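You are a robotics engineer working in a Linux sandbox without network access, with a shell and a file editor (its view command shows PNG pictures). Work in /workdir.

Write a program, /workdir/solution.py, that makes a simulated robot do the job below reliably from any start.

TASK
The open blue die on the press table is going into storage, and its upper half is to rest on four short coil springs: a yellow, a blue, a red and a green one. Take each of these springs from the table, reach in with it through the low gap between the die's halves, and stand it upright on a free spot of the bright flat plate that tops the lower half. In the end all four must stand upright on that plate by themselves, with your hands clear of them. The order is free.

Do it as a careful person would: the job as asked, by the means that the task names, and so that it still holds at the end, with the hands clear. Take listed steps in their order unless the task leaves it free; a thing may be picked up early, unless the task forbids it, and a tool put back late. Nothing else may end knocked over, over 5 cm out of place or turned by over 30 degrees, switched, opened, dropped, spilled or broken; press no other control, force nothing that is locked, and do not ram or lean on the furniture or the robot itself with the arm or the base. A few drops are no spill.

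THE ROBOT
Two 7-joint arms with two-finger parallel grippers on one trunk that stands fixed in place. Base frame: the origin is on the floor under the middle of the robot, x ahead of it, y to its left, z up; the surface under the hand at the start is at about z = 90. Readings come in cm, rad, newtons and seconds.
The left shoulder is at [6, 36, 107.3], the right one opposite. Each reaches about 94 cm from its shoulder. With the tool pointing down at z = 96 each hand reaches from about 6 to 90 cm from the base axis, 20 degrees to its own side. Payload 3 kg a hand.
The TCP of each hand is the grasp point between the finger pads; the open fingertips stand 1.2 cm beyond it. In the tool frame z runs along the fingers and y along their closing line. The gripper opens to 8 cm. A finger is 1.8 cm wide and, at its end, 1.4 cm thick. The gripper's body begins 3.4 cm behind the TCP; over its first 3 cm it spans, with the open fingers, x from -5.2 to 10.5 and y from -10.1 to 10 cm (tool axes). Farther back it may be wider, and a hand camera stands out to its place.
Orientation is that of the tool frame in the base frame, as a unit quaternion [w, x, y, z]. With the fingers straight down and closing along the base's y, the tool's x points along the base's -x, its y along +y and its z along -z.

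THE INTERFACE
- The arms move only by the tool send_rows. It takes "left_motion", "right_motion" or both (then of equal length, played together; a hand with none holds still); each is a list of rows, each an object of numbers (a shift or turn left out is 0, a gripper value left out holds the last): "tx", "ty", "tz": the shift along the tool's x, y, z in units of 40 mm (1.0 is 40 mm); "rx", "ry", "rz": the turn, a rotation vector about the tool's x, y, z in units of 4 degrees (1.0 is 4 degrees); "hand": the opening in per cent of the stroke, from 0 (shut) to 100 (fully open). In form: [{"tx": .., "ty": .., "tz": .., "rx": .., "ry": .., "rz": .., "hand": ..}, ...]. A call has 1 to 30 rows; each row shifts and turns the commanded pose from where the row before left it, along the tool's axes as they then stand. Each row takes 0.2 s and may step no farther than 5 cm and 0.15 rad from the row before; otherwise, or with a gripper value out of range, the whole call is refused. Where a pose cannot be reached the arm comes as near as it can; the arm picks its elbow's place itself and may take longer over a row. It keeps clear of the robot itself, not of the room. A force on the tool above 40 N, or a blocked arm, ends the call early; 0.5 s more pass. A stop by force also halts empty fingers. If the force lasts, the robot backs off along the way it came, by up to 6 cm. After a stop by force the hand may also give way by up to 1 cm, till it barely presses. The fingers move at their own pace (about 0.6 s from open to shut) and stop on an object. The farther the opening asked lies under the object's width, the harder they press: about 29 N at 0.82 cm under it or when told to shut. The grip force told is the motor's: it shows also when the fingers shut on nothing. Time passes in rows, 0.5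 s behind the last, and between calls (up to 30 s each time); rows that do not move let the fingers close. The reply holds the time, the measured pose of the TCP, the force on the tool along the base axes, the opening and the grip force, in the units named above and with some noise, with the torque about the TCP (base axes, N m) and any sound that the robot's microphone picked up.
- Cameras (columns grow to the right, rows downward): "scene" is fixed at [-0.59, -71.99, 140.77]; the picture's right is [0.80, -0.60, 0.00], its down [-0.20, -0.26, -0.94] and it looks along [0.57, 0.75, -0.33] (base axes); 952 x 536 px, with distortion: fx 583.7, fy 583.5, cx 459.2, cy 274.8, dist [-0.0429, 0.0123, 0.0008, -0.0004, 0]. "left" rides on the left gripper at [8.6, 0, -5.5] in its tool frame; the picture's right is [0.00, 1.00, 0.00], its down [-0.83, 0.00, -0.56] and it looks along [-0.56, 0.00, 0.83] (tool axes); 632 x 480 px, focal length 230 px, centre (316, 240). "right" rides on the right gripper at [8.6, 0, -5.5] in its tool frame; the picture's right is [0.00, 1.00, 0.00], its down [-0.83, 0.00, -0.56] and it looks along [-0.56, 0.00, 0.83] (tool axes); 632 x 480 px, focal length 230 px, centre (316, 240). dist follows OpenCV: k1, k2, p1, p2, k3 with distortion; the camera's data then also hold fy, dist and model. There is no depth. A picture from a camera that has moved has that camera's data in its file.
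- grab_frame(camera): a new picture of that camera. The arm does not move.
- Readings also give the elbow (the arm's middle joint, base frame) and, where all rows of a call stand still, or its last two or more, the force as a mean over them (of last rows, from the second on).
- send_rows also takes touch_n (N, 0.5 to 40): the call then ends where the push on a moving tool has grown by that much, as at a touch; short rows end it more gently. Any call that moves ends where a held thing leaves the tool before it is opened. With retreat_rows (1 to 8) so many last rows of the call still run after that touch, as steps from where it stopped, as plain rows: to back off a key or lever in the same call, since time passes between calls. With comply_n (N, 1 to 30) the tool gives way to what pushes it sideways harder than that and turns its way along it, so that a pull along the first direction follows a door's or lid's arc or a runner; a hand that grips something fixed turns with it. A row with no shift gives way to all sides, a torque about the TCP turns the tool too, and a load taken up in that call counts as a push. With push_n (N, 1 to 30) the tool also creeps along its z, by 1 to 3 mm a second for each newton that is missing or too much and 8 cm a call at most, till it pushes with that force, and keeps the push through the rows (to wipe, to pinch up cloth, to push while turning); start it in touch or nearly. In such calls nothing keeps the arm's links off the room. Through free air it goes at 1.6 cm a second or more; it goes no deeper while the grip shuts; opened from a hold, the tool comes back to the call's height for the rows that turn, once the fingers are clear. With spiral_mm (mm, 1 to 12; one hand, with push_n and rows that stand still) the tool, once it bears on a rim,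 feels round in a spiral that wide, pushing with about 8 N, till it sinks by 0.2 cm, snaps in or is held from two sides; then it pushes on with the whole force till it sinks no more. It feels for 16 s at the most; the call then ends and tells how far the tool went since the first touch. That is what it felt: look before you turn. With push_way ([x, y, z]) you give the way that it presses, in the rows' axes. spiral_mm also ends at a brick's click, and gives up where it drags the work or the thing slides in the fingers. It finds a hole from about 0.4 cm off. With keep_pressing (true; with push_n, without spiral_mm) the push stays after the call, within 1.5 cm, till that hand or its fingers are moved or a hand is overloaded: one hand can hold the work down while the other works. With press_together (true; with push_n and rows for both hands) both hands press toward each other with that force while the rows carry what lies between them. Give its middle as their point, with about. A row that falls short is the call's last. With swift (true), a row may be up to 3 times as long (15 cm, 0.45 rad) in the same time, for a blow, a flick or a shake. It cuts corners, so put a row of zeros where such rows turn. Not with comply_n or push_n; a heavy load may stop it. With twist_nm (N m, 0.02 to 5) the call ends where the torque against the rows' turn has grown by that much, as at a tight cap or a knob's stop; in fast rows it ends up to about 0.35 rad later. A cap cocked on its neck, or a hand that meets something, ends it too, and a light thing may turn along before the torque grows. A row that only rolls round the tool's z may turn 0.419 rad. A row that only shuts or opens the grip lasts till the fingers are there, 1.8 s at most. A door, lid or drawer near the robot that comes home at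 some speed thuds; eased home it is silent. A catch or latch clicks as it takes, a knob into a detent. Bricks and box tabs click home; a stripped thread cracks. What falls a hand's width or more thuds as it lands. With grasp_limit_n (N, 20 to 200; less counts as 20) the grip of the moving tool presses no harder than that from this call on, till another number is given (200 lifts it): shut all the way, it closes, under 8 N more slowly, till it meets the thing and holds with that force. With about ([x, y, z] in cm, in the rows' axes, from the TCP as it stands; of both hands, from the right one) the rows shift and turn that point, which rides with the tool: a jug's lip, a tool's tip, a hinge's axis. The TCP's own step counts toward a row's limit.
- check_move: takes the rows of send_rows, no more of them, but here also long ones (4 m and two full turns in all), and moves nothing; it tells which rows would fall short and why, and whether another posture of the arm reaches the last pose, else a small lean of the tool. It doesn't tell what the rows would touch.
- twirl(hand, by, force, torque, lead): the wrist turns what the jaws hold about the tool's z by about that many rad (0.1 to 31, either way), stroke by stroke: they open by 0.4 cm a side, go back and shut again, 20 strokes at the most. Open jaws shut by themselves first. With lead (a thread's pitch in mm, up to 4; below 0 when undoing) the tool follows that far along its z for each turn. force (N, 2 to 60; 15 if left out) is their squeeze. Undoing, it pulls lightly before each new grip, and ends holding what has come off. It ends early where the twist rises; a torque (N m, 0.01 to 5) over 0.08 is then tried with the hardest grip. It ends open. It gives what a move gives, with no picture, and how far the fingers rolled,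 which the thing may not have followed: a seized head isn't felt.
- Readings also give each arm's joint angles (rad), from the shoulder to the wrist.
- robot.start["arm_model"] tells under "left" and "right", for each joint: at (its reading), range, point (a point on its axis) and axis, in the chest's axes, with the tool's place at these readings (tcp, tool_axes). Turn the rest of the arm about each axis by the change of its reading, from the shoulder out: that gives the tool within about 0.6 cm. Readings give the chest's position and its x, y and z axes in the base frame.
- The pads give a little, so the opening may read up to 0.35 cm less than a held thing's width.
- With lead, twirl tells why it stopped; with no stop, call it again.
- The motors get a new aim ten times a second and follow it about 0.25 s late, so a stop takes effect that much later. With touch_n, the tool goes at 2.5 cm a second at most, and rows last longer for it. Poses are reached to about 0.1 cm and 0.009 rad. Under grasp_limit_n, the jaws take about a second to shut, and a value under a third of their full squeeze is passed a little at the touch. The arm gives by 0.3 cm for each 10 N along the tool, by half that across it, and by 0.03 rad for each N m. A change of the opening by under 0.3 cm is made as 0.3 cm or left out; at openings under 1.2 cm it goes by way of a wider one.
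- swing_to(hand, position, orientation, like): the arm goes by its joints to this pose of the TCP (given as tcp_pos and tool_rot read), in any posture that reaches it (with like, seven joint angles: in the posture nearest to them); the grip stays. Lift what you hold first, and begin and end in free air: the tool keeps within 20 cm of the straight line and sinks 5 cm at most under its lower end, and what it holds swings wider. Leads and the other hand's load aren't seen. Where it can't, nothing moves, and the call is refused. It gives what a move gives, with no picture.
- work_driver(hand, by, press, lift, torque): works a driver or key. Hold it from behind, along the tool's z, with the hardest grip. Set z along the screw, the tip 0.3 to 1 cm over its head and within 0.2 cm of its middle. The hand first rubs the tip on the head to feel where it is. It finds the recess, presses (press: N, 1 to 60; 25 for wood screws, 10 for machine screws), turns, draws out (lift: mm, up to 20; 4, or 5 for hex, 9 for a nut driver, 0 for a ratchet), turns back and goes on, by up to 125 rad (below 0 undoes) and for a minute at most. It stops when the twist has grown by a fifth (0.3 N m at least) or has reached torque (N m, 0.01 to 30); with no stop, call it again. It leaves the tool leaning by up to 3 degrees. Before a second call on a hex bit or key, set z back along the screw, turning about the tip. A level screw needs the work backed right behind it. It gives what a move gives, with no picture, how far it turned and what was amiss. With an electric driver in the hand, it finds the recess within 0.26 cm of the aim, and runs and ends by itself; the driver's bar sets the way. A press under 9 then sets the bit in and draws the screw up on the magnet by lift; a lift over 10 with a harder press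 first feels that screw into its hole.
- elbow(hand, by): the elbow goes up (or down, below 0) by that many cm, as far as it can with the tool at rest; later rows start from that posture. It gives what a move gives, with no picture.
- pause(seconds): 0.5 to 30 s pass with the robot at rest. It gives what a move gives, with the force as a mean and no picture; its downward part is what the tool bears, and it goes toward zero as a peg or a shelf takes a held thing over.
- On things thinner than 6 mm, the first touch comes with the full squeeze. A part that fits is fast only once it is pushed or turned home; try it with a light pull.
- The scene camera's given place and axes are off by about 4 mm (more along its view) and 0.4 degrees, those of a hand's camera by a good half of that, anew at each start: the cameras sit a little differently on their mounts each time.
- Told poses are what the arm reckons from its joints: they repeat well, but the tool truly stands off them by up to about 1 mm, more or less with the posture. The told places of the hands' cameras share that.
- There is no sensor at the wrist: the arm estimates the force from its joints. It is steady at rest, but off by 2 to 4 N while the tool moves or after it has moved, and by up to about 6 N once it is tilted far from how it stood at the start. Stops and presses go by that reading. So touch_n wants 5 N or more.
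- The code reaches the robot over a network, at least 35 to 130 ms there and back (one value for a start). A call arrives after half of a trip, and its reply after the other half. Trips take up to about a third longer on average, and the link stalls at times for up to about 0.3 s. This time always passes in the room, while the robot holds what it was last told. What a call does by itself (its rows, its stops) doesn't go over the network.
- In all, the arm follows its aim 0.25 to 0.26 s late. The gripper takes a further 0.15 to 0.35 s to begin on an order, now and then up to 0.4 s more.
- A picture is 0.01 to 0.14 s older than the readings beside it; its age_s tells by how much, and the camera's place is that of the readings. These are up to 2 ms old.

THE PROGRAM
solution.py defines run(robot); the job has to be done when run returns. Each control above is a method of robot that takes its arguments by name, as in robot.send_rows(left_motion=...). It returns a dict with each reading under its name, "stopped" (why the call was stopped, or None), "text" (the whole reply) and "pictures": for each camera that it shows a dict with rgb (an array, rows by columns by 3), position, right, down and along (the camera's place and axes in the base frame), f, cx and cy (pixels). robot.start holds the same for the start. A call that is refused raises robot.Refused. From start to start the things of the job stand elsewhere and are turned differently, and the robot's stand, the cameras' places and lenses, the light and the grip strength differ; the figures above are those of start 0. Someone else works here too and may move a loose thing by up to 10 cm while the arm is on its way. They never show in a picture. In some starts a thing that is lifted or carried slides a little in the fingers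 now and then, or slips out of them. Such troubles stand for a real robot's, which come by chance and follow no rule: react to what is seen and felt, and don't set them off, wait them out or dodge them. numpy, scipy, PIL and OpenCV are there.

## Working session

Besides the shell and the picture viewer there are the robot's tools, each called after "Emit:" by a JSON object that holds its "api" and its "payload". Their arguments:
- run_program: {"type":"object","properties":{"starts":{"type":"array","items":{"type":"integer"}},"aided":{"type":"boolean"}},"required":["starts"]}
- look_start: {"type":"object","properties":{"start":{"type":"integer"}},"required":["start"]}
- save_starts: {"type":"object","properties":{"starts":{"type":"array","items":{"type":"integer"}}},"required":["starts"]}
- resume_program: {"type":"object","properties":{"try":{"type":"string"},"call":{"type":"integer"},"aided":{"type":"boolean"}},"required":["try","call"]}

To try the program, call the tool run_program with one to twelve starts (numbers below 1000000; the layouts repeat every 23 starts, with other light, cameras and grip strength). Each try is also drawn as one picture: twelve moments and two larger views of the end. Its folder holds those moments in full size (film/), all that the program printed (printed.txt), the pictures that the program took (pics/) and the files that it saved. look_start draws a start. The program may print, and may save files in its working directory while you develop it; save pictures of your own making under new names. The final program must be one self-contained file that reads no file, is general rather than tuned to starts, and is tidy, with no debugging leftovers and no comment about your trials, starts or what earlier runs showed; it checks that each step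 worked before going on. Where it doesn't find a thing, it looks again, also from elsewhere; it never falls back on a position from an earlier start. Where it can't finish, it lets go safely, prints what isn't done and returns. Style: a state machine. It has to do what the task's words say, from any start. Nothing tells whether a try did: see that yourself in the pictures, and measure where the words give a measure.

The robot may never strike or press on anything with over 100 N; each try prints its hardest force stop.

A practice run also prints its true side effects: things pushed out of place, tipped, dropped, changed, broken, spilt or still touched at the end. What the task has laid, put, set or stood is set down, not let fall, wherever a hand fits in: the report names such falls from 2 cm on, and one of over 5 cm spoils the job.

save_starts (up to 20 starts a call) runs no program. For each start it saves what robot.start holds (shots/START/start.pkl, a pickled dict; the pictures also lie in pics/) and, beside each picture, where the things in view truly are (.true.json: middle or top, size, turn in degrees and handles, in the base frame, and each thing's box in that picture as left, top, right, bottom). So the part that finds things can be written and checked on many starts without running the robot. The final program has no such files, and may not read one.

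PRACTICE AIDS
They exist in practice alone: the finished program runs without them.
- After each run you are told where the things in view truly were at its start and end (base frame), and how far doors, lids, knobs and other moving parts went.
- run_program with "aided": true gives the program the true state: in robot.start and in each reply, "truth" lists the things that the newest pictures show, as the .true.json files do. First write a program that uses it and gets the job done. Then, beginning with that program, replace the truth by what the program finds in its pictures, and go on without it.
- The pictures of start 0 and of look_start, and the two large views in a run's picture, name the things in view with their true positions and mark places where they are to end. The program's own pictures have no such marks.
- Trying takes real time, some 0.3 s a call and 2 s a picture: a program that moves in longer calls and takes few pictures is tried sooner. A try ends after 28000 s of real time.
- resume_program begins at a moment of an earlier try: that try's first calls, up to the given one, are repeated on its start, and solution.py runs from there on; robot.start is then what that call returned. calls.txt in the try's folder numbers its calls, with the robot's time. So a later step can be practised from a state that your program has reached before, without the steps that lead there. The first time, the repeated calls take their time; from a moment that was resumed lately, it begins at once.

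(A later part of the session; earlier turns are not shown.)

```bash
cd /workdir; wc -l dev/p*.py; cat dev/p1_model.py dev/p2_plan.py
```

```text
   331 dev/p1_model.py
   109 dev/p2_old.py
   208 dev/p2_plan.py
   152 dev/p2_v2.py
   194 dev/p2_v3.py
    53 dev/p3_aided.py
   184 dev/p3_v2.py
   193 dev/p3_vision.py
   395 dev/p4_job.py
   376 dev/p4_v2.py
   396 dev/p4_v3.py
  2591 total
"""Stand four coil springs on the bright plate of an open die.

Lengths are in cm and in the base frame unless said otherwise. The hand works with
its camera on top and its fingers 30 degrees below level, so that it fits between
the die's halves.

The job is a state machine (class Job):

    survey -> choose -> approach -> take -> carry -> enter -> place -> choose ... -> finish

A spring that is not where it was leads to search, one that cannot be stood as it is
held leads to put_down, and any step that fails leads to recover.
"""
from collections import Counter, namedtuple
from itertools import product

import cv2
import numpy as np
from scipy.ndimage import gaussian_filter1d
from scipy.optimize import least_squares
from scipy.spatial.distance import cdist
from scipy.spatial.transform import Rotation

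Pose = namedtuple("Pose", "pos rot")
Spring = namedtuple("Spring", "centre axis")
UP = np.array([0.0, 0.0, 1.0])

# ---------------------------------------------------------------- the work

COLOURS = ("yellow", "blue", "red", "green")
RADIUS, LENGTH, LYING_HEIGHT = 1.95, 6.4, 1.85
TABLE_Z, PLATE_Z = 90.0, 111.0
LEVELS = (TABLE_Z, 92.0, PLATE_Z)
TABLE_X, TABLE_SPOTS = -39, (-30, -13, -6, 0, 7, 24)   # between the table's slots
SPOT_ROWS = ([(-4.4, 0.0)], [(-7.9, -7.0), (-7.9, 7.0)], [(-10.4, 0.0)])

# The press as boxes (x from, to, y from, to, z from, to) around the die's middle.
PRESS = np.array([
    (-53, 60, -150, 150, 0, TABLE_Z),        # table
    (-25.5, 25.5, -38, 31, 90, 92),          # base plate
    (-25, -18.5, 27, 48, 90, 98),            # clamp
    (-11, -4.5, -52, -33, 90, 98),           # clamp
    (-23.3, 23.3, -27, 27, 92, 105.5),       # lower shoe
    (-23.3, 23.3, -24, 24, 100, PLATE_Z),    # plate, heel blocks and bushings
    (-14.8, -12.8, 14, 16, 111, 112.4),      # nest pin
    (-14.8, -12.8, -16, -14, 111, 112.4),    # nest pin
    (-12.3, 12.3, -15.5, 15.5, 128.9, 136),  # punch
    (-22, -17, 18, 23, 124, 136),            # guide pin
    (-22, -17, -23, -18, 124, 136),          # guide pin
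    (-23, 23, -27, 27, 134.8, 150),          # upper shoe
    (-24, 24, 28, 60, 133, 150),             # ram clamp
    (-24, 24, -60, -28, 133, 150),           # ram clamp
    (-28, 60, -90, 90, 144.5, 250),          # ram
])

# ---------------------------------------------------------------- the hand

PITCH = np.radians(30)
GRIP_HEIGHT = 3.2   # of the TCP over the spring's foot
GRIP_SHORT = 0.6    # the pads' lowest corner is on the spring's axis, so one that slips out falls straight


def heading(yaw):
    return np.stack([np.cos(yaw), np.sin(yaw), np.zeros_like(yaw)], -1)


def yaw_of(direction):
    return np.arctan2(direction[1], direction[0])


def hand_axes(yaw, pitch):
    """Tool axes with the fingers pitched down from a heading and the camera above or ahead of them."""
    x = UP * np.cos(pitch) + heading(yaw) * np.sin(pitch)
    z = heading(yaw) * np.cos(pitch) - UP * np.sin(pitch)
    return np.column_stack([x, np.cross(z, x), z])


def box_points(*spans, step=1.7):
    axes = [np.linspace(a, b, int(np.ceil((b - a) / step)) + 1) for a, b in spans]
    points = np.array(list(product(*axes)))
    return points[np.isclose(points[:, :, None], spans).any(2).sum(1) >= 2]


def finger_points(opening):
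    half = opening / 2
    return np.vstack([box_points((-0.9, 0.9), (half, half + 1.4), (-1, 1.2)),
                      box_points((-1, 1), (half + 0.5, half + 2.7), (-3.4, -1.5))])


def hand_points(opening):
    """Points on the edges of the gripper and its camera, in the tool frame."""
    finger = finger_points(opening)
    camera = [(x, y, z) for y in (-2.2, 0, 2.2)
              for x, z in ((10.9, -7.1), (9.6, -5.2), (7.6, -6.5), (8.9, -8.5), (5, -6))]
    return np.vstack([finger, finger * (1, -1, 1), camera,
                      box_points((-2.2, 1.6), (-10.1, 10.1), (-6, -3.4)),
                      box_points((-3.1, 3.1), (-10.1, 10.1), (-10.5, -7)),
                      box_points((-5.2, -3), (-2.2, 2.2), (-8.3, -4.7))])


def is_upright(spring):
    return abs(spring.axis[2]) > 0.9


def ring_points(spring, radius, height, count):
    """Points on a circle round a spring's axis, counterclockwise as seen from its top."""
    u = np.cross(spring.axis, UP if abs(spring.axis[2]) < 0.7 else heading(0))
    u /= np.linalg.norm(u)
    turn = np.linspace(0, 2 * np.pi, count, endpoint=False)[:, None]
    return spring.centre + height * spring.axis + radius * (np.cos(turn) * u + np.sin(turn) * np.cross(spring.axis, u))


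def rim_points(spring, count=48):
    return np.vstack([ring_points(spring, RADIUS, end * LENGTH / 2, count) for end in (1, -1)])


LEVEL = hand_axes(0.0, PITCH)
SEATED = Spring(LEVEL.T @ (GRIP_SHORT, 0, LENGTH / 2 - GRIP_HEIGHT), LEVEL.T @ UP)

# ---------------------------------------------------------------- the arms
# The model is that of the right arm; the left one is its mirror image.

SHOULDER = np.array([6.0, -36.0, 107.3])
UPPER_ARM, FOREARM, CRANK, WRIST, REACH = 31.6, 38.4, 8.25, 8.8, 20.7
QUARTER = np.pi / 2
LINKS = ((0, 0, 0), (0, 0, -QUARTER), (0, UPPER_ARM, QUARTER), (CRANK, 0, QUARTER),
         (-CRANK, FOREARM, -QUARTER), (0, 0, QUARTER), (WRIST, 0, QUARTER), (0, REACH, 0))
JOINT_SIGN = np.array([1, 1, 1, -1, 1, -1, 1])
JOINT_ZERO = np.array([0, 0, 0, 0, 0, np.pi, np.pi / 4])
TOOL_ROLL = 0.75 * np.pi
JOINT_LOW = np.array([-2.86, -1.72, -2.86, 0.45, -2.86, -0.57, -3.64])
JOINT_HIGH = np.array([2.86, 1.72, 2.86, 2.9, 2.86, 2.8, 2.07])
# From beside the table, fingers down, to the front of the die, camera on top.
STATIONS = np.array([(0.15, -0.88, -0.45, 1.95, -0.38, 1.99, -0.31),
                     (-0.29, -0.33, 1.57, 1.63, -1.1, 2.03, -0.75),
                     (-0.65, 0.84, 2.25, 2.33, -1.62, 1.78, -1.3)])
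PARK_POSTURE, FRONT_POSTURE = STATIONS[0], STATIONS[-1]

# Balls that cover the links: link, x, y, z in the link's frame, radius.
BALLS = np.array([
    (0, 0, 0, -22, 9), (0, 0, 0, -12, 7), (1, 0, 0, 6, 6.5), (1, 0, 0, -6, 6.5),
    (1, 0, -12, 0, 6), (1, 0, -19, 0, 6), (2, 0, 0, -7, 6), (2, 8.25, 5.5, 0, 5.8),
    (3, 0, 0, 5.5, 5.8), (3, 0, 0, 0, 5.8), (3, -8.25, 7, 0, 6), (3, -8.25, 13, 0, 6),
    (4, 0, 0, -21, 5.8), (4, 0, 4.5, -17, 4.5), (4, 0, 8, -12, 3.5), (4, 0, 9, -7, 3.5),
    (4, 0, 8.2, 0, 5), (4, 0, 4, 0, 5), (5, 0, 0, 0.5, 5.2), (5, 4.4, 0, 0.5, 5.2),
    (5, 8.8, 3.5, 0, 4.9), (5, 8.8, -1.2, 0, 4.9), (6, 0, 0, 7, 4.6), (6, 4, 4, 8.3, 3),
    (6, 6, 6, 8.3, 2.6)])
BALL_LINK, BALL_RADIUS = BALLS[:, 0].astype(int), BALLS[:, 4]


def link_frames(joints):
    """Frames of the seven links and the tool for each row of joint readings."""
    angles = np.column_stack([joints * JOINT_SIGN + JOINT_ZERO, np.full(len(joints), TOOL_ROLL)])
    frame = np.eye(4)
    frame[:3, 3] = SHOULDER
    frames = []
    for (a, d, twist), angle in zip(LINKS, angles.T):
        c, s, ct, st = np.cos(angle), np.sin(angle), np.cos(twist), np.sin(twist)
        step = np.zeros((len(joints), 4, 4))
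        step[:, :3, 0] = np.column_stack([c, s * ct, s * st])
        step[:, :3, 1] = np.column_stack([-s, c * ct, c * st])
        step[:, :, 2:] = [(0, a), (-st, -d * st), (ct, d * ct), (0, 1)]
        frame = frame @ step
        frames.append(frame)
    return np.stack(frames, 1)


def dot(a, b):
    return (a * b).sum(-1, keepdims=True)


def limit_margin(joints):
    return np.minimum(joints - JOINT_LOW, JOINT_HIGH - joints).min(-1)


def interpolate(start, end, step, turn=0.1):
    """Poses on the straight way from one pose to another, without the first."""
    spin = Rotation.from_matrix(start.rot.T @ end.rot).as_rotvec()
    shift = end.pos - start.pos
    count = int(max(np.linalg.norm(shift) / step, np.linalg.norm(spin) / turn)) + 1
    return [Pose(start.pos + shift * k, start.rot @ Rotation.from_rotvec(spin * k).as_matrix())
            for k in np.arange(1, count + 1) / count]


def trace(poses, step):
    """Poses all along a way of straight pieces."""
    return [poses[0]] + [p for a, b in zip(poses, poses[1:]) for p in interpolate(a, b, step)]


class Arm:
    """Kinematics of one arm."""

    def __init__(self, side):
        self.side = side
        self.flip = np.array([1, 1 if side == "right" else -1, 1])

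    def mirrored(self, pose):
        return Pose(pose.pos * self.flip, pose.rot * np.outer(self.flip, self.flip))

    def tool_poses(self, joints):
        return [self.mirrored(Pose(f[:3, 3], f[:3, :3])) for f in link_frames(joints)[:, -1]]

    def balls(self, joints):
        frames = link_frames(joints)[:, BALL_LINK, :3]
        return (np.einsum("nkij,kj->nki", frames[..., :3], BALLS[:, 1:4]) + frames[..., 3]) * self.flip

    def postures(self, pose, count=600):
        """Joint readings that reach a pose, found by scanning the last joint."""
        pos, rot = self.mirrored(pose)
        q7 = np.linspace(-2.86, 2.86, count)[:, None]
        x6 = np.cos(q7 + TOOL_ROLL) * rot[:, 0] - np.sin(q7 + TOOL_ROLL) * rot[:, 1]
        y6 = -rot[:, 2]
        line = pos + REACH * y6 - WRIST * x6 - SHOULDER
        span = np.sqrt(dot(line, line))
        line = line / span
        upper, lower = np.hypot(UPPER_ARM, CRANK), np.hypot(FOREARM, CRANK)
        found = []
        with np.errstate(invalid="ignore"):
            q4 = (np.arccos((upper**2 + lower**2 - span**2) / (2 * upper * lower))
                  + np.arctan2(UPPER_ARM, CRANK) + np.arctan2(FOREARM, CRANK) - 2 * np.pi)
            cone = np.arccos((lower**2 + span**2 - upper**2) / (2 * lower * span)) + np.arctan2(CRANK, FOREARM)
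            u, v = dot(line, x6), dot(line, y6)
            for branch in (1, -1):
                q6 = (np.arctan2(u, v) + branch * np.arccos(np.cos(cone) / np.hypot(u, v))) % (2 * np.pi)
                z5, x5 = np.sin(q6) * x6 + np.cos(q6) * y6, np.cos(q6) * x6 - np.sin(q6) * y6
                x4 = (dot(line, z5) * z5 - line) / np.sin(cone)
                q5 = np.arctan2(-dot(x5, np.cross(x4, z5)), dot(x5, x4))
                x3, z3 = np.cos(q4) * x4 - np.sin(q4) * z5, np.sin(q4) * x4 + np.cos(q4) * z5
                for lean in (1, -1):
                    q1 = np.arctan2(lean * z3[:, 1:2], lean * z3[:, :1])
                    q2 = lean * np.arccos(z3[:, 2:])
                    z2 = np.hstack([-np.sin(q1), np.cos(q1), 0 * q1])
                    q3 = np.arctan2(dot(x3, z2), dot(x3, np.cross(z2, z3)))
                    found.append(np.hstack([q1, q2, q3, q4, q5, q6, q7]))
            joints = (np.vstack(found) - JOINT_ZERO) * JOINT_SIGN
            joints = joints[limit_margin(joints) > 0]
        return joints[np.unique(np.round(joints[:, :3] / 0.2), axis=0, return_index=True)[1]]

    def follow(self, joints, poses):
        """The postures that rows through the poses lead to, from each given posture."""
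        track = []
        for pos, rot in map(self.mirrored, poses):
            for _ in range(2):
                frames = link_frames(joints)
                tool = frames[:, -1]
                axes = frames[:, :7, :3, 2] * JOINT_SIGN[:, None]
                levers = tool[:, None, :3, 3] - frames[:, :7, :3, 3]
                jacobian = np.concatenate([np.cross(axes, levers), axes], 2)
                spin = Rotation.from_matrix(rot @ tool[:, :3, :3].transpose(0, 2, 1)).as_rotvec()
                error = np.hstack([pos - tool[:, :3, 3], spin])[..., None]
                joints = joints + (jacobian @ np.linalg.solve(
                    jacobian.transpose(0, 2, 1) @ jacobian + 1e-6 * np.eye(6), error))[..., 0]
            track.append(joints)
        return np.stack(track, 1)


# ---------------------------------------------------------------- clearances

class Die(namedtuple("Die", "x y yaw")):
    """Where the die stands; its own frame keeps the base's heights."""

    @property
    def rot(self):
        return np.column_stack([heading(self.yaw), heading(self.yaw + QUARTER), UP])

    def to_base(self, points):
        return np.asarray(points) @ self.rot.T + (self.x, self.y, 0)

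    def to_own(self, points):
        return (np.asarray(points) - (self.x, self.y, 0)) @ self.rot

    def beyond(self, points):
        """How far points lie outside each box of the press, axis by axis."""
        own = self.to_own(points)[..., None, :]
        return np.maximum(PRESS[:, 0::2] - own, own - PRESS[:, 1::2])

    def has_surface(self, point, level, slack):
        """Whether a spring at this point could rest on the press at that height."""
        beyond = self.beyond(point)
        return ((beyond[PRESS[:, 5] == level, :2] < slack).all(1).any()
                and not (beyond < (-slack, -slack, 0)).all(1).any())

    def hides(self, point, eye):
        return (self.beyond(np.linspace(point, eye, 60)) < -1.5).all(-1).any()


def outside(excess):
    return np.linalg.norm(np.maximum(excess, 0), axis=0) + np.minimum(excess.max(0), 0)


def spring_gap(points, spring):
    offset = points - spring.centre
    along = offset @ spring.axis
    across = np.linalg.norm(offset - np.outer(along, spring.axis), axis=1)
    return outside(np.array([across - RADIUS, np.abs(along) - LENGTH / 2]))


class Room:
    """What one arm has to keep clear of: the press, some springs and the other arm.

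    A lying spring may be nudged where there is no other way.
    """

    def __init__(self, arm, die, springs, other_balls):
        self.arm, self.die, self.springs, self.other_balls = arm, die, list(springs), other_balls

    def gap(self, points):
        flat = points.reshape(-1, 3)
        gaps = (cdist(flat, self.other_balls) - BALL_RADIUS).min(1) - 1
        own = np.ascontiguousarray(self.die.to_own(flat).T)
        for box in PRESS:
            gaps = np.minimum(gaps, outside(np.maximum(box[0::2, None] - own, own - box[1::2, None])))
        for spring in self.springs:
            gap = spring_gap(flat, spring) - 0.3
            gaps = np.minimum(gaps, gap if is_upright(spring) else np.maximum(gap, 0.03 + 0.012 * gap))
        return gaps.reshape(points.shape[:-1])

    def hand_gap(self, poses, points):
        return self.gap(np.array([points @ rot.T + pos for pos, rot in poses])).min()

    def arm_gap(self, joints):
        """Least clearance of the links for each posture, the arm's own shoulder included."""
        balls = self.arm.balls(joints)
        moving, inner, outer = BALL_LINK > 1, BALL_LINK < 2, BALL_LINK > 3
        gaps = (self.gap(balls[:, moving]) - BALL_RADIUS[moving]).min(1)
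        to_self = np.linalg.norm(balls[:, outer, None] - balls[:, None, inner], axis=-1)
        return np.minimum(gaps, (to_self - BALL_RADIUS[outer, None] - BALL_RADIUS[inner]).min((1, 2)))

    def swing_gap(self, start, end, points):
        joints = np.linspace(start, end, int(np.abs(end - start).max() / 0.06) + 2)[1:]
        return min(self.arm_gap(joints).min(), self.hand_gap(self.arm.tool_poses(joints), points))


# ---------------------------------------------------------------- planning

# The hand's pitch, the spring's place in the tool frame, and how wide the fingers open for it.
Grip = namedtuple("Grip", "pitch seat opening")
Plan = namedtuple("Plan", "quality way posture grip")
NO_PLAN = Plan(-np.inf, None, None, None)
STANDING_GRIP = Grip(PITCH, SEATED, 6.0)
LYING_GRIP = STANDING_GRIP._replace(pitch=PITCH + QUARTER)
ROOMY = 0.85
CARRY_GAP = 0.85             # between a spring and the surface that it is about to be set on
LOW, NEAR, FAR = 3, 8.5, 16  # over a goal on the table; at NEAR the hand and its load clear other springs
GATE_X, GATE_Z = -30, 118.6  # of the TCP in front of the gap; a spring that has slid down still passes


def facing(grip):
    """1 if the camera sees the top of the spring in this grip, -1 if its foot, else 0."""
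    return int(1.01 * grip.seat.axis @ SEATED.axis)


def outline(grip, holding):
    """Points of the hand that is set for a grip, with or without its spring."""
    points = hand_points(grip.opening)
    return np.vstack([points, rim_points(grip.seat, 12)]) if holding else points


def carried(pose, seat):
    return Spring(pose.pos + pose.rot @ seat.centre, pose.rot @ seat.axis)


def seating(centre, rot, grip):
    """The pose that has a grip's seat at a point."""
    return Pose(centre - rot @ grip.seat.centre, rot)


def lifted(pose, height):
    return Pose(pose.pos + height * UP, pose.rot)


def at_height(pose, height):
    """The pose that has a standing spring's foot so high over the table."""
    return lifted(pose, TABLE_Z + GRIP_HEIGHT + height - pose.pos[2])


def best(plans):
    """The first plan that has room enough, else the one with most."""
    chosen = NO_PLAN
    for plan in plans:
        if plan.quality > max(chosen.quality, 0):
            chosen = plan
        if chosen.quality > ROOMY:
            break
    return chosen


def capped(plan, quality):
    return plan._replace(quality=min(plan.quality, quality))


def fan(widest, step):
    """Angles up to so many degrees either way, the smallest first."""
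    return np.radians(sorted(range(-widest, widest + 1, step), key=abs))


def swing_room(room, start, end, points):
    """Clearance of a swing by the joints; none where the robot would take another way."""
    line = link_frames(np.linspace(start, end, 12))[:, -1, :3, 3]
    sag = min(line[0, 2], line[-1, 2]) - line[:, 2].min()
    bow = np.linalg.norm(line - np.linspace(line[0], line[-1], 12), axis=1).max()
    return min(room.swing_gap(start, end, points), 2 * (4.8 - sag), 19 - bow)


def plan_route(room, start, end):
    """Postures to swing the empty hand through: the shortest roomy route, else the roomiest."""
    via, front = STATIONS[1:]
    rated, points = [], hand_points(8)
    for route in ([], [front], [via], [via, front], [front, via]):
        legs = zip([start] + route, route + [end])
        rated.append((min(swing_room(room, a, b, points) for a, b in legs), route + [end]))
        if rated[-1][0] > 2.5:
            break
    return max(rated, key=lambda entry: entry[0])


def rate_tracks(room, tracks):
    """1 where an arm's links and joints have room to spare all along a track; 0 where they have none."""
    links = room.arm_gap(tracks.reshape(-1, 7)).reshape(len(tracks), -1).min(1)
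    return np.minimum(np.minimum(links / 3.5, limit_margin(tracks).min(1) / 0.3), 1)


def way_to(die, goal, holding):
    """Poses that lead from free air to a goal: from above on the table, from the front on the plate.

    A spring is carried low over the table and rises only in front of the gap.
    """
    x, y, z = die.to_own(goal.pos)
    if z < PLATE_Z:
        return [lifted(goal, height) for height in ((LOW, 0) if holding else (FAR, NEAR, 0))]
    inner = min(x - 4.5, -15)
    stops = [(GATE_X, GATE_Z), (inner, GATE_Z), (inner, PLATE_Z + CARRY_GAP + GRIP_HEIGHT)]
    if holding:
        stops.insert(0, (GATE_X, TABLE_Z + NEAR + GRIP_HEIGHT))
    ahead = die.rot.T @ np.cross(UP, goal.rot[:, 1])
    slope = ahead[1] / max(ahead[0], 0.5)
    return [Pose(die.to_base((at, y + (at - x) * slope, height)), goal.rot) for at, height in stops] + [goal]


def plan_reach(room, centre, yaw, grip):
    """Rates the empty hand's way to a spring's place, and picks the posture to begin it in."""
    way = way_to(room.die, seating(centre, hand_axes(yaw, grip.pitch), grip), False)
    poses = trace(way[::-1], 3)
    hand = room.hand_gap(poses, outline(grip, False)) / 0.6
    joints = room.arm.postures(way[-1]) if hand > 0 else []
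    if len(joints) == 0:
        return NO_PLAN
    tracks = room.arm.follow(joints, poses)
    postures = tracks[:, -1]
    quality = np.minimum(rate_tracks(room, tracks), hand) - 0.08 * np.linalg.norm(postures - FRONT_POSTURE, axis=1)
    return best(Plan(min(quality[i], plan_route(room, FRONT_POSTURE, postures[i])[0] / 2.5), way, postures[i], grip)
                for i in np.argsort(-quality)[:3] if quality[i] > 0)


def plan_carry(room, joints, centre, yaw, grip):
    """Rates the straight pieces by which a held spring gets from a posture to a place, as low as there is room."""
    here, points = room.arm.tool_poses(joints[None])[0], outline(grip, True)
    first, *rest = way_to(room.die, seating(centre + CARRY_GAP * UP, hand_axes(yaw, grip.pitch), grip), True)
    plan = NO_PLAN
    for height in (LOW, (LOW + NEAR) / 2, NEAR):
        across = [at_height(here, height), at_height(first, height)]
        if height < NEAR and room.hand_gap(trace(across, 2), points) < 1.2:
            continue
        poses = trace([here] + across + rest, 3)
        quality = room.hand_gap(poses[1:], points) / 0.6
        if quality > 0:
            quality = min(quality, rate_tracks(room, room.arm.follow(joints[None], poses))[0])
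        plan = Plan(quality, across + rest, joints, grip)
        if quality > 0.6:
            break
    return plan


def free_spots(room):
    """The hindmost spots of the plate that are neither taken nor behind a spring."""
    taken = [room.die.to_own(spring.centre)[:2] for spring in room.springs if spring.centre[2] > PLATE_Z]
    for row in SPOT_ROWS:
        spots = [room.die.to_base((x, y, PLATE_Z + LENGTH / 2)) for x, y in row
                 if all(np.hypot(a - x, b - y) > 5 and (a > x - 1.5 or abs(b - y) > 12) for a, b in taken)]
        if spots:
            return spots
    return []


def plan_place(room, joints):
    """Stands a held spring on the plate."""
    return best(plan_carry(room, joints, spot, room.die.yaw + yaw, STANDING_GRIP)
                for yaw, spot in product(fan(25, 5), free_spots(room)))


def plan_pick(room, spring):
    """Takes a spring so that it can be stood on the plate: with the camera at its top."""
    def with_placing(plan):
        if plan.quality <= 0:
            return plan
        lift = trace([plan.way[0], way_to(room.die, plan.way[-1], True)[0]], 3)
        return capped(plan, plan_place(room, room.arm.follow(plan.posture[None], lift)[0, -1]).quality)

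    if not is_upright(spring):
        return with_placing(plan_reach(room, spring.centre, yaw_of(spring.axis), LYING_GRIP))
    return best(with_placing(plan_reach(room, spring.centre, yaw, STANDING_GRIP))
                for yaw in fan(70, 10) if spring.axis[2] > 0)


def plan_fetch(room, spring):
    """Takes a spring in any way at all, to put it down elsewhere.

    A lying one may be taken off its middle, by its ends, or askew: the closing fingers turn it straight.
    """
    def plans():
        for skew, quarters, pitch, shift in product(fan(30, 15), (0, 2, 1, 3), np.radians((90, 60, 45, 35)), (0, 1, 2)):
            by_ends, straight = quarters % 2, yaw_of(spring.axis) + quarters * QUARTER
            yaw = straight + (skew / 3 if by_ends else skew)
            offset = shift * (0.5 * heading(yaw) - 0.75 * UP if by_ends else 1.1 * heading(straight))
            seat = Spring(hand_axes(yaw, pitch).T @ offset + (0, 0, 0.6), hand_axes(straight, pitch).T @ spring.axis)
            plan = plan_reach(room, spring.centre, yaw, Grip(pitch, seat, 8 if by_ends else 6 + 3.8 * abs(skew)))
            yield capped(plan, 1 - 0.6 * abs(skew))

    if not is_upright(spring):
        return best(plans())
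    grip = STANDING_GRIP._replace(seat=Spring(SEATED.centre, SEATED.axis * np.sign(spring.axis[2])))
    return best(plan_reach(room, spring.centre, yaw, grip) for yaw in fan(90, 10))


def plan_put_down(room, joints, grip):
    """Puts a held spring on the table where it can be taken anew; one held foot up is laid down."""
    grip = grip._replace(pitch={1: PITCH, -1: LYING_GRIP.pitch, 0: grip.pitch}[facing(grip)])
    height = LENGTH / 2 if facing(grip) > 0 else LYING_HEIGHT
    here = room.die.to_own(room.arm.tool_poses(joints[None])[0].pos)[1]

    def plans():
        for y, yaw in product(sorted(TABLE_SPOTS, key=lambda y: abs(y - here / 2)), fan(180, 30)):
            centre = room.die.to_base((TABLE_X, y, TABLE_Z + height))
            plan = plan_carry(room, joints, centre, yaw, grip)
            if plan.quality > 0:
                spring = Spring(centre, hand_axes(yaw, grip.pitch) @ grip.seat.axis)
                yield plan._replace(quality=1.4 * min(plan.quality, max(plan_pick(room, spring).quality, 0.01)))

    return best(plans())
```

```bash
cd /workdir; cat dev/p3_vision.py
```

```text
# ---------------------------------------------------------------- seeing

# Each paint as its hue (degrees) and least strength in the plane of log(G/R), log(B/G).
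PAINTS = {"die": (7, 0.08), "blue": (57, 0.1), "red": (188, 0.135), "yellow": (257, 0.135), "green": (316, 0.1)}
VIVID = 1.6
# The lower half as a camera in front of it sees it, hindmost first: box, painted or bare.
DIE_LOOKS = (((-22.6, 20, -17.3, -13.8, 92, 101.5), 1), ((-22.6, 20, -0.1, 3.4, 92, 101.5), 1),
             ((-22.6, 20, 17.1, 20.6, 92, 101.5), 1), ((-23, 23, -26.3, 26.3, 101.5, 105.5), 1),
             ((-17.2, 17.2, -18.2, 18.2, 105.5, PLATE_Z), 0),
             ((-21.8, -17.2, 18.3, 22.9, 105.5, PLATE_Z), 0), ((-21.8, -17.2, -22.9, -18.3, 105.5, PLATE_Z), 0),
             ((-22.4, -17.6, -13.8, 13.8, 105.5, 110.5), 1))
FINGER_ROW, PALM_ROW = 305, 405   # of a hand's picture, where the gripper begins to show
SIDES = heading(np.linspace(0, 2 * np.pi, 24, endpoint=False))[:, :2]


def sample(image, pixels):
    return cv2.remap(image, pixels[None].astype(np.float32), None, cv2.INTER_LINEAR)[0]


class View:
    """A picture from a hand's camera, with the hand's state at that time."""

    def __init__(self, picture, pose, width):
        self.pose, self.width = pose, width
        self.origin = np.array(picture["position"])
        self.axes = np.column_stack([picture["right"], picture["down"], picture["along"]])
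        self.focal, self.centre = picture["f"], np.array([picture["cx"], picture["cy"]])
        rgb = cv2.GaussianBlur(picture["rgb"].astype(np.float32), (0, 0), 0.8) + 1
        self.rgb = rgb / np.median(rgb[::4, ::4] / rgb[::4, ::4, 1:2], axis=(0, 1))
        steps = np.diff(np.log(self.rgb + 60), axis=2)
        self.tint = steps[..., 0] + 1j * steps[..., 1]

    def project(self, points):
        local = (points - self.origin) @ self.axes
        return self.centre + self.focal * local[:, :2] / np.maximum(local[:, 2:], 0.5)

    def ray(self, pixel):
        return self.axes @ np.r_[(pixel - self.centre) / self.focal, 1]

    def fill(self, mask, points, value):
        corners = cv2.convexHull(np.round(16 * self.project(points)).astype(np.int32))
        cv2.fillConvexPoly(mask, corners, value, shift=4)

    def paint(self, name):
        """How strongly each pixel shows a paint, in units of the least strength that counts."""
        hue, least = PAINTS[name]
        turned = self.tint * np.exp(-1j * np.radians(hue))
        return np.where(np.abs(turned.imag) < 0.45 * turned.real, turned.real / least, 0).astype(np.float32)

    def screened(self):
        """Pixels where a thing may go on unseen: at the picture's edge or behind the gripper."""
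        mask = np.ones(self.tint.shape, np.uint8)
        mask[1:PALM_ROW, 1:-1] = 0
        for side in (1, -1):
            self.fill(mask, finger_points(self.width) * (1, side, 1) @ self.pose.rot.T + self.pose.pos, 1)
        return cv2.dilate(mask, np.ones((9, 9), np.uint8)) > 0


def find_die(views):
    """Fits the lower half's painted parts to the pictures; None if they do not show it."""
    votes = [np.where(view.paint("die")[:FINGER_ROW] > 1, 1.0, -1.0) for view in views]

    def agreement(place):
        total = count = 0
        for view, vote in zip(views, votes):
            mask = np.zeros(vote.shape, np.uint8)
            for box, painted in DIE_LOOKS:
                view.fill(mask, Die(*place).to_base(list(product(box[:2], box[2:4], box[4:]))), painted)
            total, count = total + vote[mask > 0].sum(), count + mask.sum()
        return total, count

    place = np.array(max(product(range(60, 110, 3), range(-24, 31, 3), [0.0]), key=agreement))
    moves = np.array(list(product((0, -1, 1), repeat=3))) * (1, 1, 0.04)
    for step in (2, 2, 1, 1, 1, 0.5, 0.5, 0.25, 0.25, 0.12, 0.12):
        place = max(place + step * moves, key=agreement)
    total, count = agreement(place)
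    return Die(*place) if total > max(0.5 * count, 3000) else None


class Patch:
    """A patch of paint, described by how far it extends toward each of SIDES."""

    def __init__(self, view, pixels, screened):
        self.view, self.middle, self.area = view, pixels.mean(0), len(pixels)
        extents = pixels @ SIDES.T
        self.extent = extents.max(0) + 0.5
        columns, rows = pixels[extents.argmax(0)].T
        self.free = ~screened[rows, columns]

    def misfit(self, spring):
        """By how many cm the spring's outline misses the patch's; behind a screen it may be larger."""
        outline = self.view.project(rim_points(spring))
        excess = (outline @ SIDES.T).max(0) - self.extent
        depth = (spring.centre - self.view.origin) @ self.view.axes[:, 2]
        return np.where(self.free, excess, np.minimum(excess, 0)) * max(depth, 5) / self.view.focal

    def fit(self, model, guess):
        """The spring, of those that `model` makes of some numbers, that fits best; and how well."""
        result = least_squares(lambda numbers: self.misfit(model(numbers)), guess,
                               loss="soft_l1", f_scale=0.1, ftol=1e-3, max_nfev=20)
        return np.sqrt(2 * result.cost / max(self.free.sum(), 1)), model(result.x)


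def patches(view, colour, screened):
    """The largest patches of a spring's paint, without the fainter glow around them."""
    strength = cv2.medianBlur(view.paint(colour), 3)
    count, labels = cv2.connectedComponents(cv2.dilate((strength > 1).astype(np.uint8), np.ones((5, 5))))
    vivid = np.bincount(labels[strength > VIVID], minlength=count)
    for label in np.argsort(-vivid)[:10]:
        if vivid[label] > 20:
            inside = (labels == label) & (strength > 1)
            inside &= strength > 0.47 * np.percentile(strength[inside], 80)
            yield Patch(view, np.argwhere(inside)[:, ::-1], screened)


def resting_fits(patch, die):
    """Springs that would explain a patch, standing or lying on one of the press's surfaces."""
    view = patch.view
    ray = view.ray(patch.middle)
    for level, (height, turns) in product(LEVELS, ((LENGTH / 2, [None]), (LYING_HEIGHT, (0, 1, 2)))):
        depth = (level + height - view.origin[2]) / ray[2]
        guess = view.origin + depth * ray
        if depth < 3 or not 4 < patch.area * (depth / view.focal) ** 2 < 90 or not die.has_surface(guess, level, 3):
            continue
        for turn in turns:
            error, spring = patch.fit(
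                lambda n: Spring(np.r_[n[:2], level + height], UP if turn is None else heading(n[2])),
                guess[:2] if turn is None else np.r_[guess[:2], turn])
            if die.has_surface(spring.centre, level, 1) and not die.hides(spring.centre, view.origin):
                yield error, spring


def open_patches(view, colour, share):
    """Patches with at least that share of their outline free of the gripper and the other springs."""
    others = np.any([view.paint(other) > VIVID for other in COLOURS if other != colour], axis=0)
    others = cv2.dilate(cv2.medianBlur(others.astype(np.uint8), 3), np.ones((9, 9), np.uint8)) > 0
    return [patch for patch in patches(view, colour, view.screened() | others) if patch.free.mean() > share]


def find_spring(view, colour, die, upright=True):
    """The spring of that colour where the picture shows enough of it, else None.

    From halfway above, a standing and a lying spring have much the same outline; `upright` decides then.
    """
    fits = [fit for patch in open_patches(view, colour, 0.55) for fit in resting_fits(patch, die)]
    error, spring = min(fits, key=lambda fit: fit[0] + 0.12 * (is_upright(fit[1]) != upright), default=(np.inf, None))
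    return spring if error < 0.33 else None


def stands_there(view, colour, spring):
    """Whether the paint shows all round the spring's top and, unless another hides it, at its foot."""
    paints = {name: cv2.dilate(cv2.medianBlur(view.paint(name), 3), np.ones((5, 5))) for name in COLOURS}
    toward = heading(yaw_of(view.origin - spring.centre))
    for aside, above in product((0, -0.4, 0.4), (0, -0.4, 0.4, -0.8, 0.8)):
        centre = spring.centre + aside * np.cross(UP, toward) + above * UP
        top = view.project(ring_points(Spring(centre, UP), 1.6, 2.8, 24))
        foot = view.project(centre + RADIUS * toward - np.outer((1.8, 2.2, 2.6), UP))
        if (np.mean(sample(paints[colour], top) > 0.5) > 0.6
                and any(np.median(sample(paint, foot)) > 1.3 for paint in paints.values())):
            return True
    return False


def held_spring(view, colour):
    """The spring between the fingers; None if the picture does not show it there."""
    pos, rot = view.pose
    seat, axis = pos + rot @ SEATED.centre, rot @ SEATED.axis
    for patch in patches(view, colour, np.zeros(view.tint.shape, bool)):
        error, spring = patch.fit(lambda centre: Spring(centre, axis), seat)
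        if error < 0.2 and np.linalg.norm(spring.centre - seat) < LENGTH:
            return spring
    return None


def top_evidence(view, spring):
    """Above 0 if the upper end of a held spring is its top, below 0 if it is its foot.

    A top is glossy on the wire's tip and matt in the bore; a foot is the other way round.
    """
    def paleness(*radii):
        rings = [view.project(ring_points(spring, radius, LENGTH / 2, 180)) for radius in radii]
        rgb = np.array([sample(view.rgb, ring) for ring in rings])
        return np.log(rgb.min(2) / rgb.max(2)).mean(0)

    face, bore = paleness(1.45, 1.55, 1.65, 1.75), paleness(1.12, 1.2, 1.28)
    outward = ring_points(spring, 1, 0, 180) - spring.centre
    in_sight = outward @ heading(yaw_of(view.origin - spring.centre)) < 0.4
    sharp, broad = (gaussian_filter1d(face, width, order=1, mode="wrap") for width in (1, 3))
    steps = broad - sharp
    tip = (steps.max() + steps.min()) / np.median(np.abs(steps))
    return 100 * (face.mean() - bore[in_sight].mean() - 0.16) + np.clip(0.7 * tip, -10, 10)
```

```bash
cd /workdir; cat dev/p4_job.py
```

```text
# ---------------------------------------------------------------- the robot

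class Trouble(Exception):
    """A step went wrong; the job goes on from a fresh look."""


def rotation_of(quaternion):
    return Rotation.from_quat(np.roll(quaternion, -1)).as_matrix()


def rows_between(start, poses):
    """The rows of send_rows that lead through the poses."""
    rows = []
    for a, b in zip([start] + poses, poses):
        shift = a.rot.T @ (b.pos - a.pos) / 4
        turn = Rotation.from_matrix(a.rot.T @ b.rot).as_rotvec(degrees=True) / 4
        rows.append(dict(zip(("tx", "ty", "tz", "rx", "ry", "rz"), np.r_[shift, turn].tolist())))
    return rows


class Hand:
    """One arm of the robot with its gripper and camera."""

    def __init__(self, robot, side):
        self.robot, self.side, self.arm = robot, side, Arm(side)
        self.readings = robot.start

    def read(self, name):
        return np.array(self.readings[f"{self.side}_{name}"])

    @property
    def pose(self):
        return Pose(self.read("tcp_pos"), rotation_of(self.read("tool_rot")))

    @property
    def joints(self):
        return self.read("joint angles")

    @property
    def width(self):
        return float(self.read("gripper_width"))

    def send(self, rows, **options):
        self.readings = self.robot.send_rows(**{f"{self.side}_motion": rows}, **options)
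        return self.readings["stopped"]

    def slide(self, poses, step=2.0, **options):
        """Moves along straight pieces; tells why it was stopped, if it was."""
        rows = rows_between(self.pose, trace([self.pose] + list(poses), step)[1:])
        for first in range(0, len(rows), 30):
            stopped = self.send(rows[first:first + 30], **options)
            if stopped:
                return stopped
        return None

    def go(self, *poses, **options):
        """Moves along straight pieces and makes sure of having arrived."""
        stopped = self.slide(poses, **options)
        if stopped or np.linalg.norm(self.pose.pos - poses[-1].pos) > 0.6:
            raise Trouble(f"the {self.side} hand did not arrive, {(stopped or 'out of reach').split(';')[0]}")

    def swing(self, joints):
        pos, rot = self.arm.tool_poses(joints[None])[0]
        self.readings = self.robot.swing_to(
            hand=self.side, position=pos.tolist(), like=joints.tolist(),
            orientation=np.roll(Rotation.from_matrix(rot).as_quat(), 1).tolist())
        if self.readings["stopped"] or np.linalg.norm(self.pose.pos - pos) > 1:
            raise Trouble(f"the {self.side} arm did not finish its swing")

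    def open_to(self, width):
        if abs(width - self.width) > 0.3:
            self.send([{"hand": 100 * width / 8}])

    def look(self):
        picture = self.robot.grab_frame(camera=self.side)["pictures"][self.side]
        return View(picture, self.pose, self.width)


# ---------------------------------------------------------------- the job

MOST_TRIES, MOST_TROUBLES = 16, 80   # for one hand and one spring; in all
HUNCH = 8                            # the weight of a guess at a fallen spring's top
LOOKOUTS = ((-45, 0), (-45, 24), (-45, -24), (-32, 10), (-32, -10), (-42, 48), (-42, -48))


def reversed_spring(spring):
    return spring._replace(axis=-spring.axis)


def turned_like(spring, before):
    """Points a spring's axis toward its likely top: one that topples falls top first."""
    lead = before.axis
    if is_upright(before) and not is_upright(spring):
        lead = (spring.centre - before.centre) * before.axis[2]
    return reversed_spring(spring) if spring.axis @ lead < -0.5 else spring


class Job:
    """The state machine: each state is a method that returns the next state."""

    def __init__(self, robot):
        self.robot = robot
        self.hands = [Hand(robot, side) for side in ("right", "left")]
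        self.hand = self.hands[0]    # the one at work; the other is parked
        self.die = None
        self.springs = {}            # colour: where that spring was last seen or felt
        self.sureness = dict.fromkeys(COLOURS, np.inf)   # that its axis points to its top
        self.missing = set(COLOURS)  # springs that have to be looked for
        self.stood = set()           # springs that were stood on the plate
        self.tries = Counter()       # by hand and colour
        self.colour = None           # of the spring being worked on
        self.plan = NO_PLAN
        self.goal = None             # for which the hand has left the free air
        self.grip = None             # in which the spring is held
        self.seat = None             # where the camera first saw it in the hand

    # ---- what is known

    def is_placed(self, colour):
        return colour in self.stood - self.missing

    def is_holding(self):
        return 1.7 * RADIUS < self.hand.width < self.grip.opening - 0.5

    def open_tasks(self):
        return [(hand, colour) for hand, colour in product(self.hands, COLOURS)
                if not self.is_placed(colour) and self.tries[hand, colour] < MOST_TRIES]

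    def other(self, hand):
        return self.hands[hand is self.hands[0]]

    def room(self, hand, without=None):
        springs = [self.springs[colour] for colour in COLOURS if colour not in self.missing and colour != without]
        return Room(hand.arm, self.die, springs, self.other(hand).arm.balls(PARK_POSTURE[None])[0])

    def note(self, view):
        """Takes the places of the springs still to do from a picture; tells which it shows."""
        seen = set()
        for colour in [colour for colour in COLOURS if not self.is_placed(colour)]:
            before = self.springs.get(colour)
            if colour in self.stood and stands_there(view, colour, before):
                seen.add(colour)
            elif spring := find_spring(view, colour, self.die, upright=before is None or is_upright(before)):
                self.springs[colour] = turned_like(spring, before or spring)
                if is_upright(spring) != is_upright(before or spring):
                    self.sureness[colour] = HUNCH
                self.stood.discard(colour)
                seen.add(colour)
        self.missing -= seen
        return seen

    def inspect(self):
        """Makes sure that the spring sits in the fingers as it did, and weighs which end is its top."""
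        view = self.hand.look()
        spring = held_spring(view, self.colour)
        if spring is None:
            raise Trouble(f"the {self.colour} spring does not sit straight in the fingers")
        seat = view.pose.rot.T @ (spring.centre - view.pose.pos)
        if self.seat is None:
            self.seat = seat if np.linalg.norm(seat - SEATED.centre) < 2 * CARRY_GAP else SEATED.centre
        if np.linalg.norm(seat - self.seat) > CARRY_GAP - 0.1:
            raise Trouble(f"the {self.colour} spring has slid in the fingers")
        self.sureness[self.colour] += facing(self.grip) * top_evidence(view, spring)
        if self.sureness[self.colour] < 0:
            self.sureness[self.colour] *= -1
            self.grip = self.grip._replace(seat=reversed_spring(self.grip.seat))

    # ---- moves

    def employ(self, hand):
        if hand is not self.hand:
            self.travel(PARK_POSTURE)
            self.hand = hand

    def travel(self, posture):
        """Swings the empty hand's arm to a posture through free air."""
        if np.abs(self.hand.joints - posture).max() > 0.1:
            clearance, route = plan_route(self.room(self.hand), self.hand.joints, posture)
            if clearance < 0:
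                raise Trouble(f"the {self.hand.side} arm has no free way")
            for joints in route:
                self.hand.swing(joints)

    def back_out(self):
        """Returns to free air along the way to the goal."""
        if self.goal:
            way, here = way_to(self.die, self.goal, self.grip is not None), self.hand.pose.pos
            detours = [np.linalg.norm(here - a.pos) + np.linalg.norm(here - b.pos) - np.linalg.norm(a.pos - b.pos)
                       for a, b in zip(way, way[1:])]
            self.hand.go(*way[np.argmin(detours)::-1])
            self.goal = None

    def lower(self):
        """Lowers the spring from the goal till it bears; a touch that comes too early is felt for again."""
        for _ in range(2):
            if not self.hand.slide([lifted(self.goal, -2 * CARRY_GAP)], step=0.12, touch_n=5):
                raise Trouble(f"the {self.colour} spring did not come to rest")
            if self.goal.pos[2] - self.hand.pose.pos[2] > CARRY_GAP / 2:
                return

    def release(self):
        """Lets go of the spring where it rests and backs out."""
        if not self.is_holding():
            raise Trouble(f"the {self.colour} spring has left the fingers")
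        self.springs[self.colour] = carried(lifted(self.goal, -CARRY_GAP), self.grip.seat)
        self.hand.open_to(self.grip.opening)
        self.grip = None
        self.back_out()

    # ---- states

    def survey(self):
        """Finds the die and the springs, then makes room for one arm to work."""
        views = [View(self.robot.start["pictures"][hand.side], hand.pose, hand.width) for hand in self.hands]
        for _ in range(3):
            self.die = find_die(views)
            if self.die:
                break
            for hand in self.hands:
                hand.go(Pose(hand.pose.pos + hand.arm.flip * (-3, -4, 0), hand.pose.rot))
            views = [hand.look() for hand in self.hands]
        else:
            print("The die is not to be seen.")
            return None
        for view in views:
            self.note(view)
        for hand in self.hands:
            hand.go(*hand.arm.tool_poses(PARK_POSTURE[None]), step=3)
            hand.open_to(STANDING_GRIP.opening)
        return self.choose

    def search(self):
        """Looks over the table and the plate from several places; after that it is the other hand's turn."""
        sought = {colour for _, colour in self.open_tasks()} & self.missing
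        for x, y in LOOKOUTS:
            plan = best(plan_reach(self.room(self.hand), self.die.to_base((x, y, 104)), yaw, STANDING_GRIP)
                        for yaw in fan(60, 20))
            if plan.quality > 0:
                self.travel(plan.posture)
                sought -= self.note(self.hand.look())
            if not sought:
                return self.choose
        self.tries.update({(self.hand, colour): MOST_TRIES // 2 for colour in sought})
        self.employ(self.other(self.hand))
        return self.choose

    def choose(self):
        """Picks the spring and the hand that have most room."""
        tasks = self.open_tasks()
        if not tasks:
            return self.finish
        if any(colour in self.missing for _, colour in tasks):
            return self.search
        options = []
        for hand, colour in tasks:
            room, spring = self.room(hand, colour), self.springs[colour]
            plan = plan_pick(room, spring)
            if plan.quality < 0.25 and free_spots(room):
                fetch = plan_fetch(room, spring)
                plan = best([plan, fetch._replace(quality=0.25 * fetch.quality)])
            liking = (1.1 if hand is self.hand else 1) - 0.004 * abs(self.die.to_own(spring.centre)[1])
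            options.append((plan.quality * liking * 0.93 ** self.tries[hand, colour], hand, colour, plan))
        merit, hand, self.colour, self.plan = max(options, key=lambda option: option[0])
        if merit <= 0:
            self.missing.update(colour for _, colour in tasks)
            self.tries.update(dict.fromkeys(tasks, MOST_TRIES // 2))
            return self.choose
        self.tries[hand, self.colour] += 1
        self.employ(hand)
        return self.approach

    def approach(self):
        """Comes near the spring, looks again, and puts the fingers round it."""
        hand, colour, (_, way, posture, grip) = self.hand, self.colour, self.plan
        planned = self.springs[colour]
        self.travel(posture)
        hand.open_to(grip.opening)
        self.goal = way[-1]
        hand.go(way[-2])
        if colour not in self.note(hand.look()):
            self.missing.add(colour)
            raise Trouble(f"the {colour} spring is not to be seen")
        spring = self.springs[colour]
        if np.linalg.norm(spring.centre - planned.centre) > 1.5 or spring.axis @ planned.axis < 0.95:
            raise Trouble(f"the {colour} spring is not as it was")
        turn = 0 if is_upright(spring) else yaw_of(spring.axis) - yaw_of(planned.axis)
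        goal = seating(spring.centre, Rotation.from_rotvec(turn * UP).as_matrix() @ self.goal.rot, grip)
        way = way_to(self.die, goal, False)[-2:]
        if self.room(hand, colour).hand_gap(trace(way, 2), outline(grip, False)) < 0:
            raise Trouble(f"there is no room round the {colour} spring")
        self.goal = goal
        hand.go(*way, touch_n=10)
        return self.take

    def take(self):
        """Grips the spring and lifts it."""
        self.grip, self.seat = self.plan.grip, None
        self.hand.open_to(0)
        if not self.is_holding():
            raise Trouble(f"the fingers missed the {self.colour} spring")
        if self.grip.pitch == PITCH:
            self.inspect()
        self.back_out()
        return self.carry

    def carry(self):
        """Brings the spring low over the table to the front of the die, if it is held so that it can stand."""
        self.plan = plan_place(self.room(self.hand, self.colour), self.hand.joints)
        if not facing(self.grip) or self.plan.quality <= 0:
            return self.put_down
        self.hand.go(*self.plan.way[:2])
        self.inspect()
        return self.enter if facing(self.grip) > 0 else self.put_down

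    def enter(self):
        """Brings the spring up and over the plate, checks how it sits, and reaches in with it."""
        gate, over, near, self.goal = self.plan.way[2:]
        self.hand.go(gate, over)
        self.inspect()
        if facing(self.grip) < 0:
            raise Trouble(f"the {self.colour} spring is the wrong way up")
        self.hand.go(near, self.goal, touch_n=9)
        return self.place

    def place(self):
        """Stands the spring on the plate and checks that all springs there stand."""
        self.lower()
        self.release()
        self.stood.add(self.colour)
        view = self.hand.look()
        self.missing.update(colour for colour in self.stood if not stands_there(view, colour, self.springs[colour]))
        return self.choose

    def put_down(self):
        """Puts the spring back on the table, to take it anew. One that has slid down bears early."""
        hand = self.hand
        self.plan = plan_put_down(self.room(hand, self.colour), hand.joints, self.grip)
        if self.plan.quality <= 0:
            return self.finish
        hand.go(*self.plan.way[:2])
        self.goal = self.plan.way[-1]
        if not hand.slide([self.goal], touch_n=9):
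            self.lower()
        elif hand.pose.pos[2] - self.goal.pos[2] > LENGTH - 2:
            raise Trouble(f"something is in the way of the {self.colour} spring")
        self.release()
        return self.choose

    def recover(self):
        """After any trouble: back to free air, and on from what the hand feels."""
        hand = self.hand
        if self.grip:
            hand.open_to(0)   # fingers that have just lost a spring may still be closing
        if self.grip and not self.is_holding():
            self.springs[self.colour] = carried(hand.pose, self.grip.seat)
            self.sureness[self.colour] = HUNCH
            self.missing.add(self.colour)
            hand.open_to(self.grip.opening)
            self.grip = None
            self.goal = self.goal or at_height(hand.pose, 0)
        try:
            self.back_out()
        finally:
            self.goal = None
        return self.put_down if self.grip else self.choose

    def finish(self):
        """Leaves the hand empty and clear of the die."""
        hand = self.hand
        if self.grip:
            hand.slide([lifted(hand.pose, TABLE_Z - hand.pose.pos[2])], step=0.5, touch_n=6)
            self.goal = lifted(hand.pose, CARRY_GAP)
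            self.release()
        self.travel(PARK_POSTURE)
        return None

    def run(self):
        state, troubles = self.survey, 0
        while state:
            try:
                state = state()
            except (Trouble, self.robot.Refused) as trouble:
                print(f"Trouble: {trouble}.")
                troubles += 1
                if self.die is None or state == self.finish:
                    break
                state = self.recover if troubles < MOST_TROUBLES else self.finish
        undone = [colour for colour in COLOURS if not self.is_placed(colour)]
        print(f"Not on the plate: {', '.join(undone)}." if undone else "All four springs stand on the plate.")


def run(robot):
    Job(robot).run()
```

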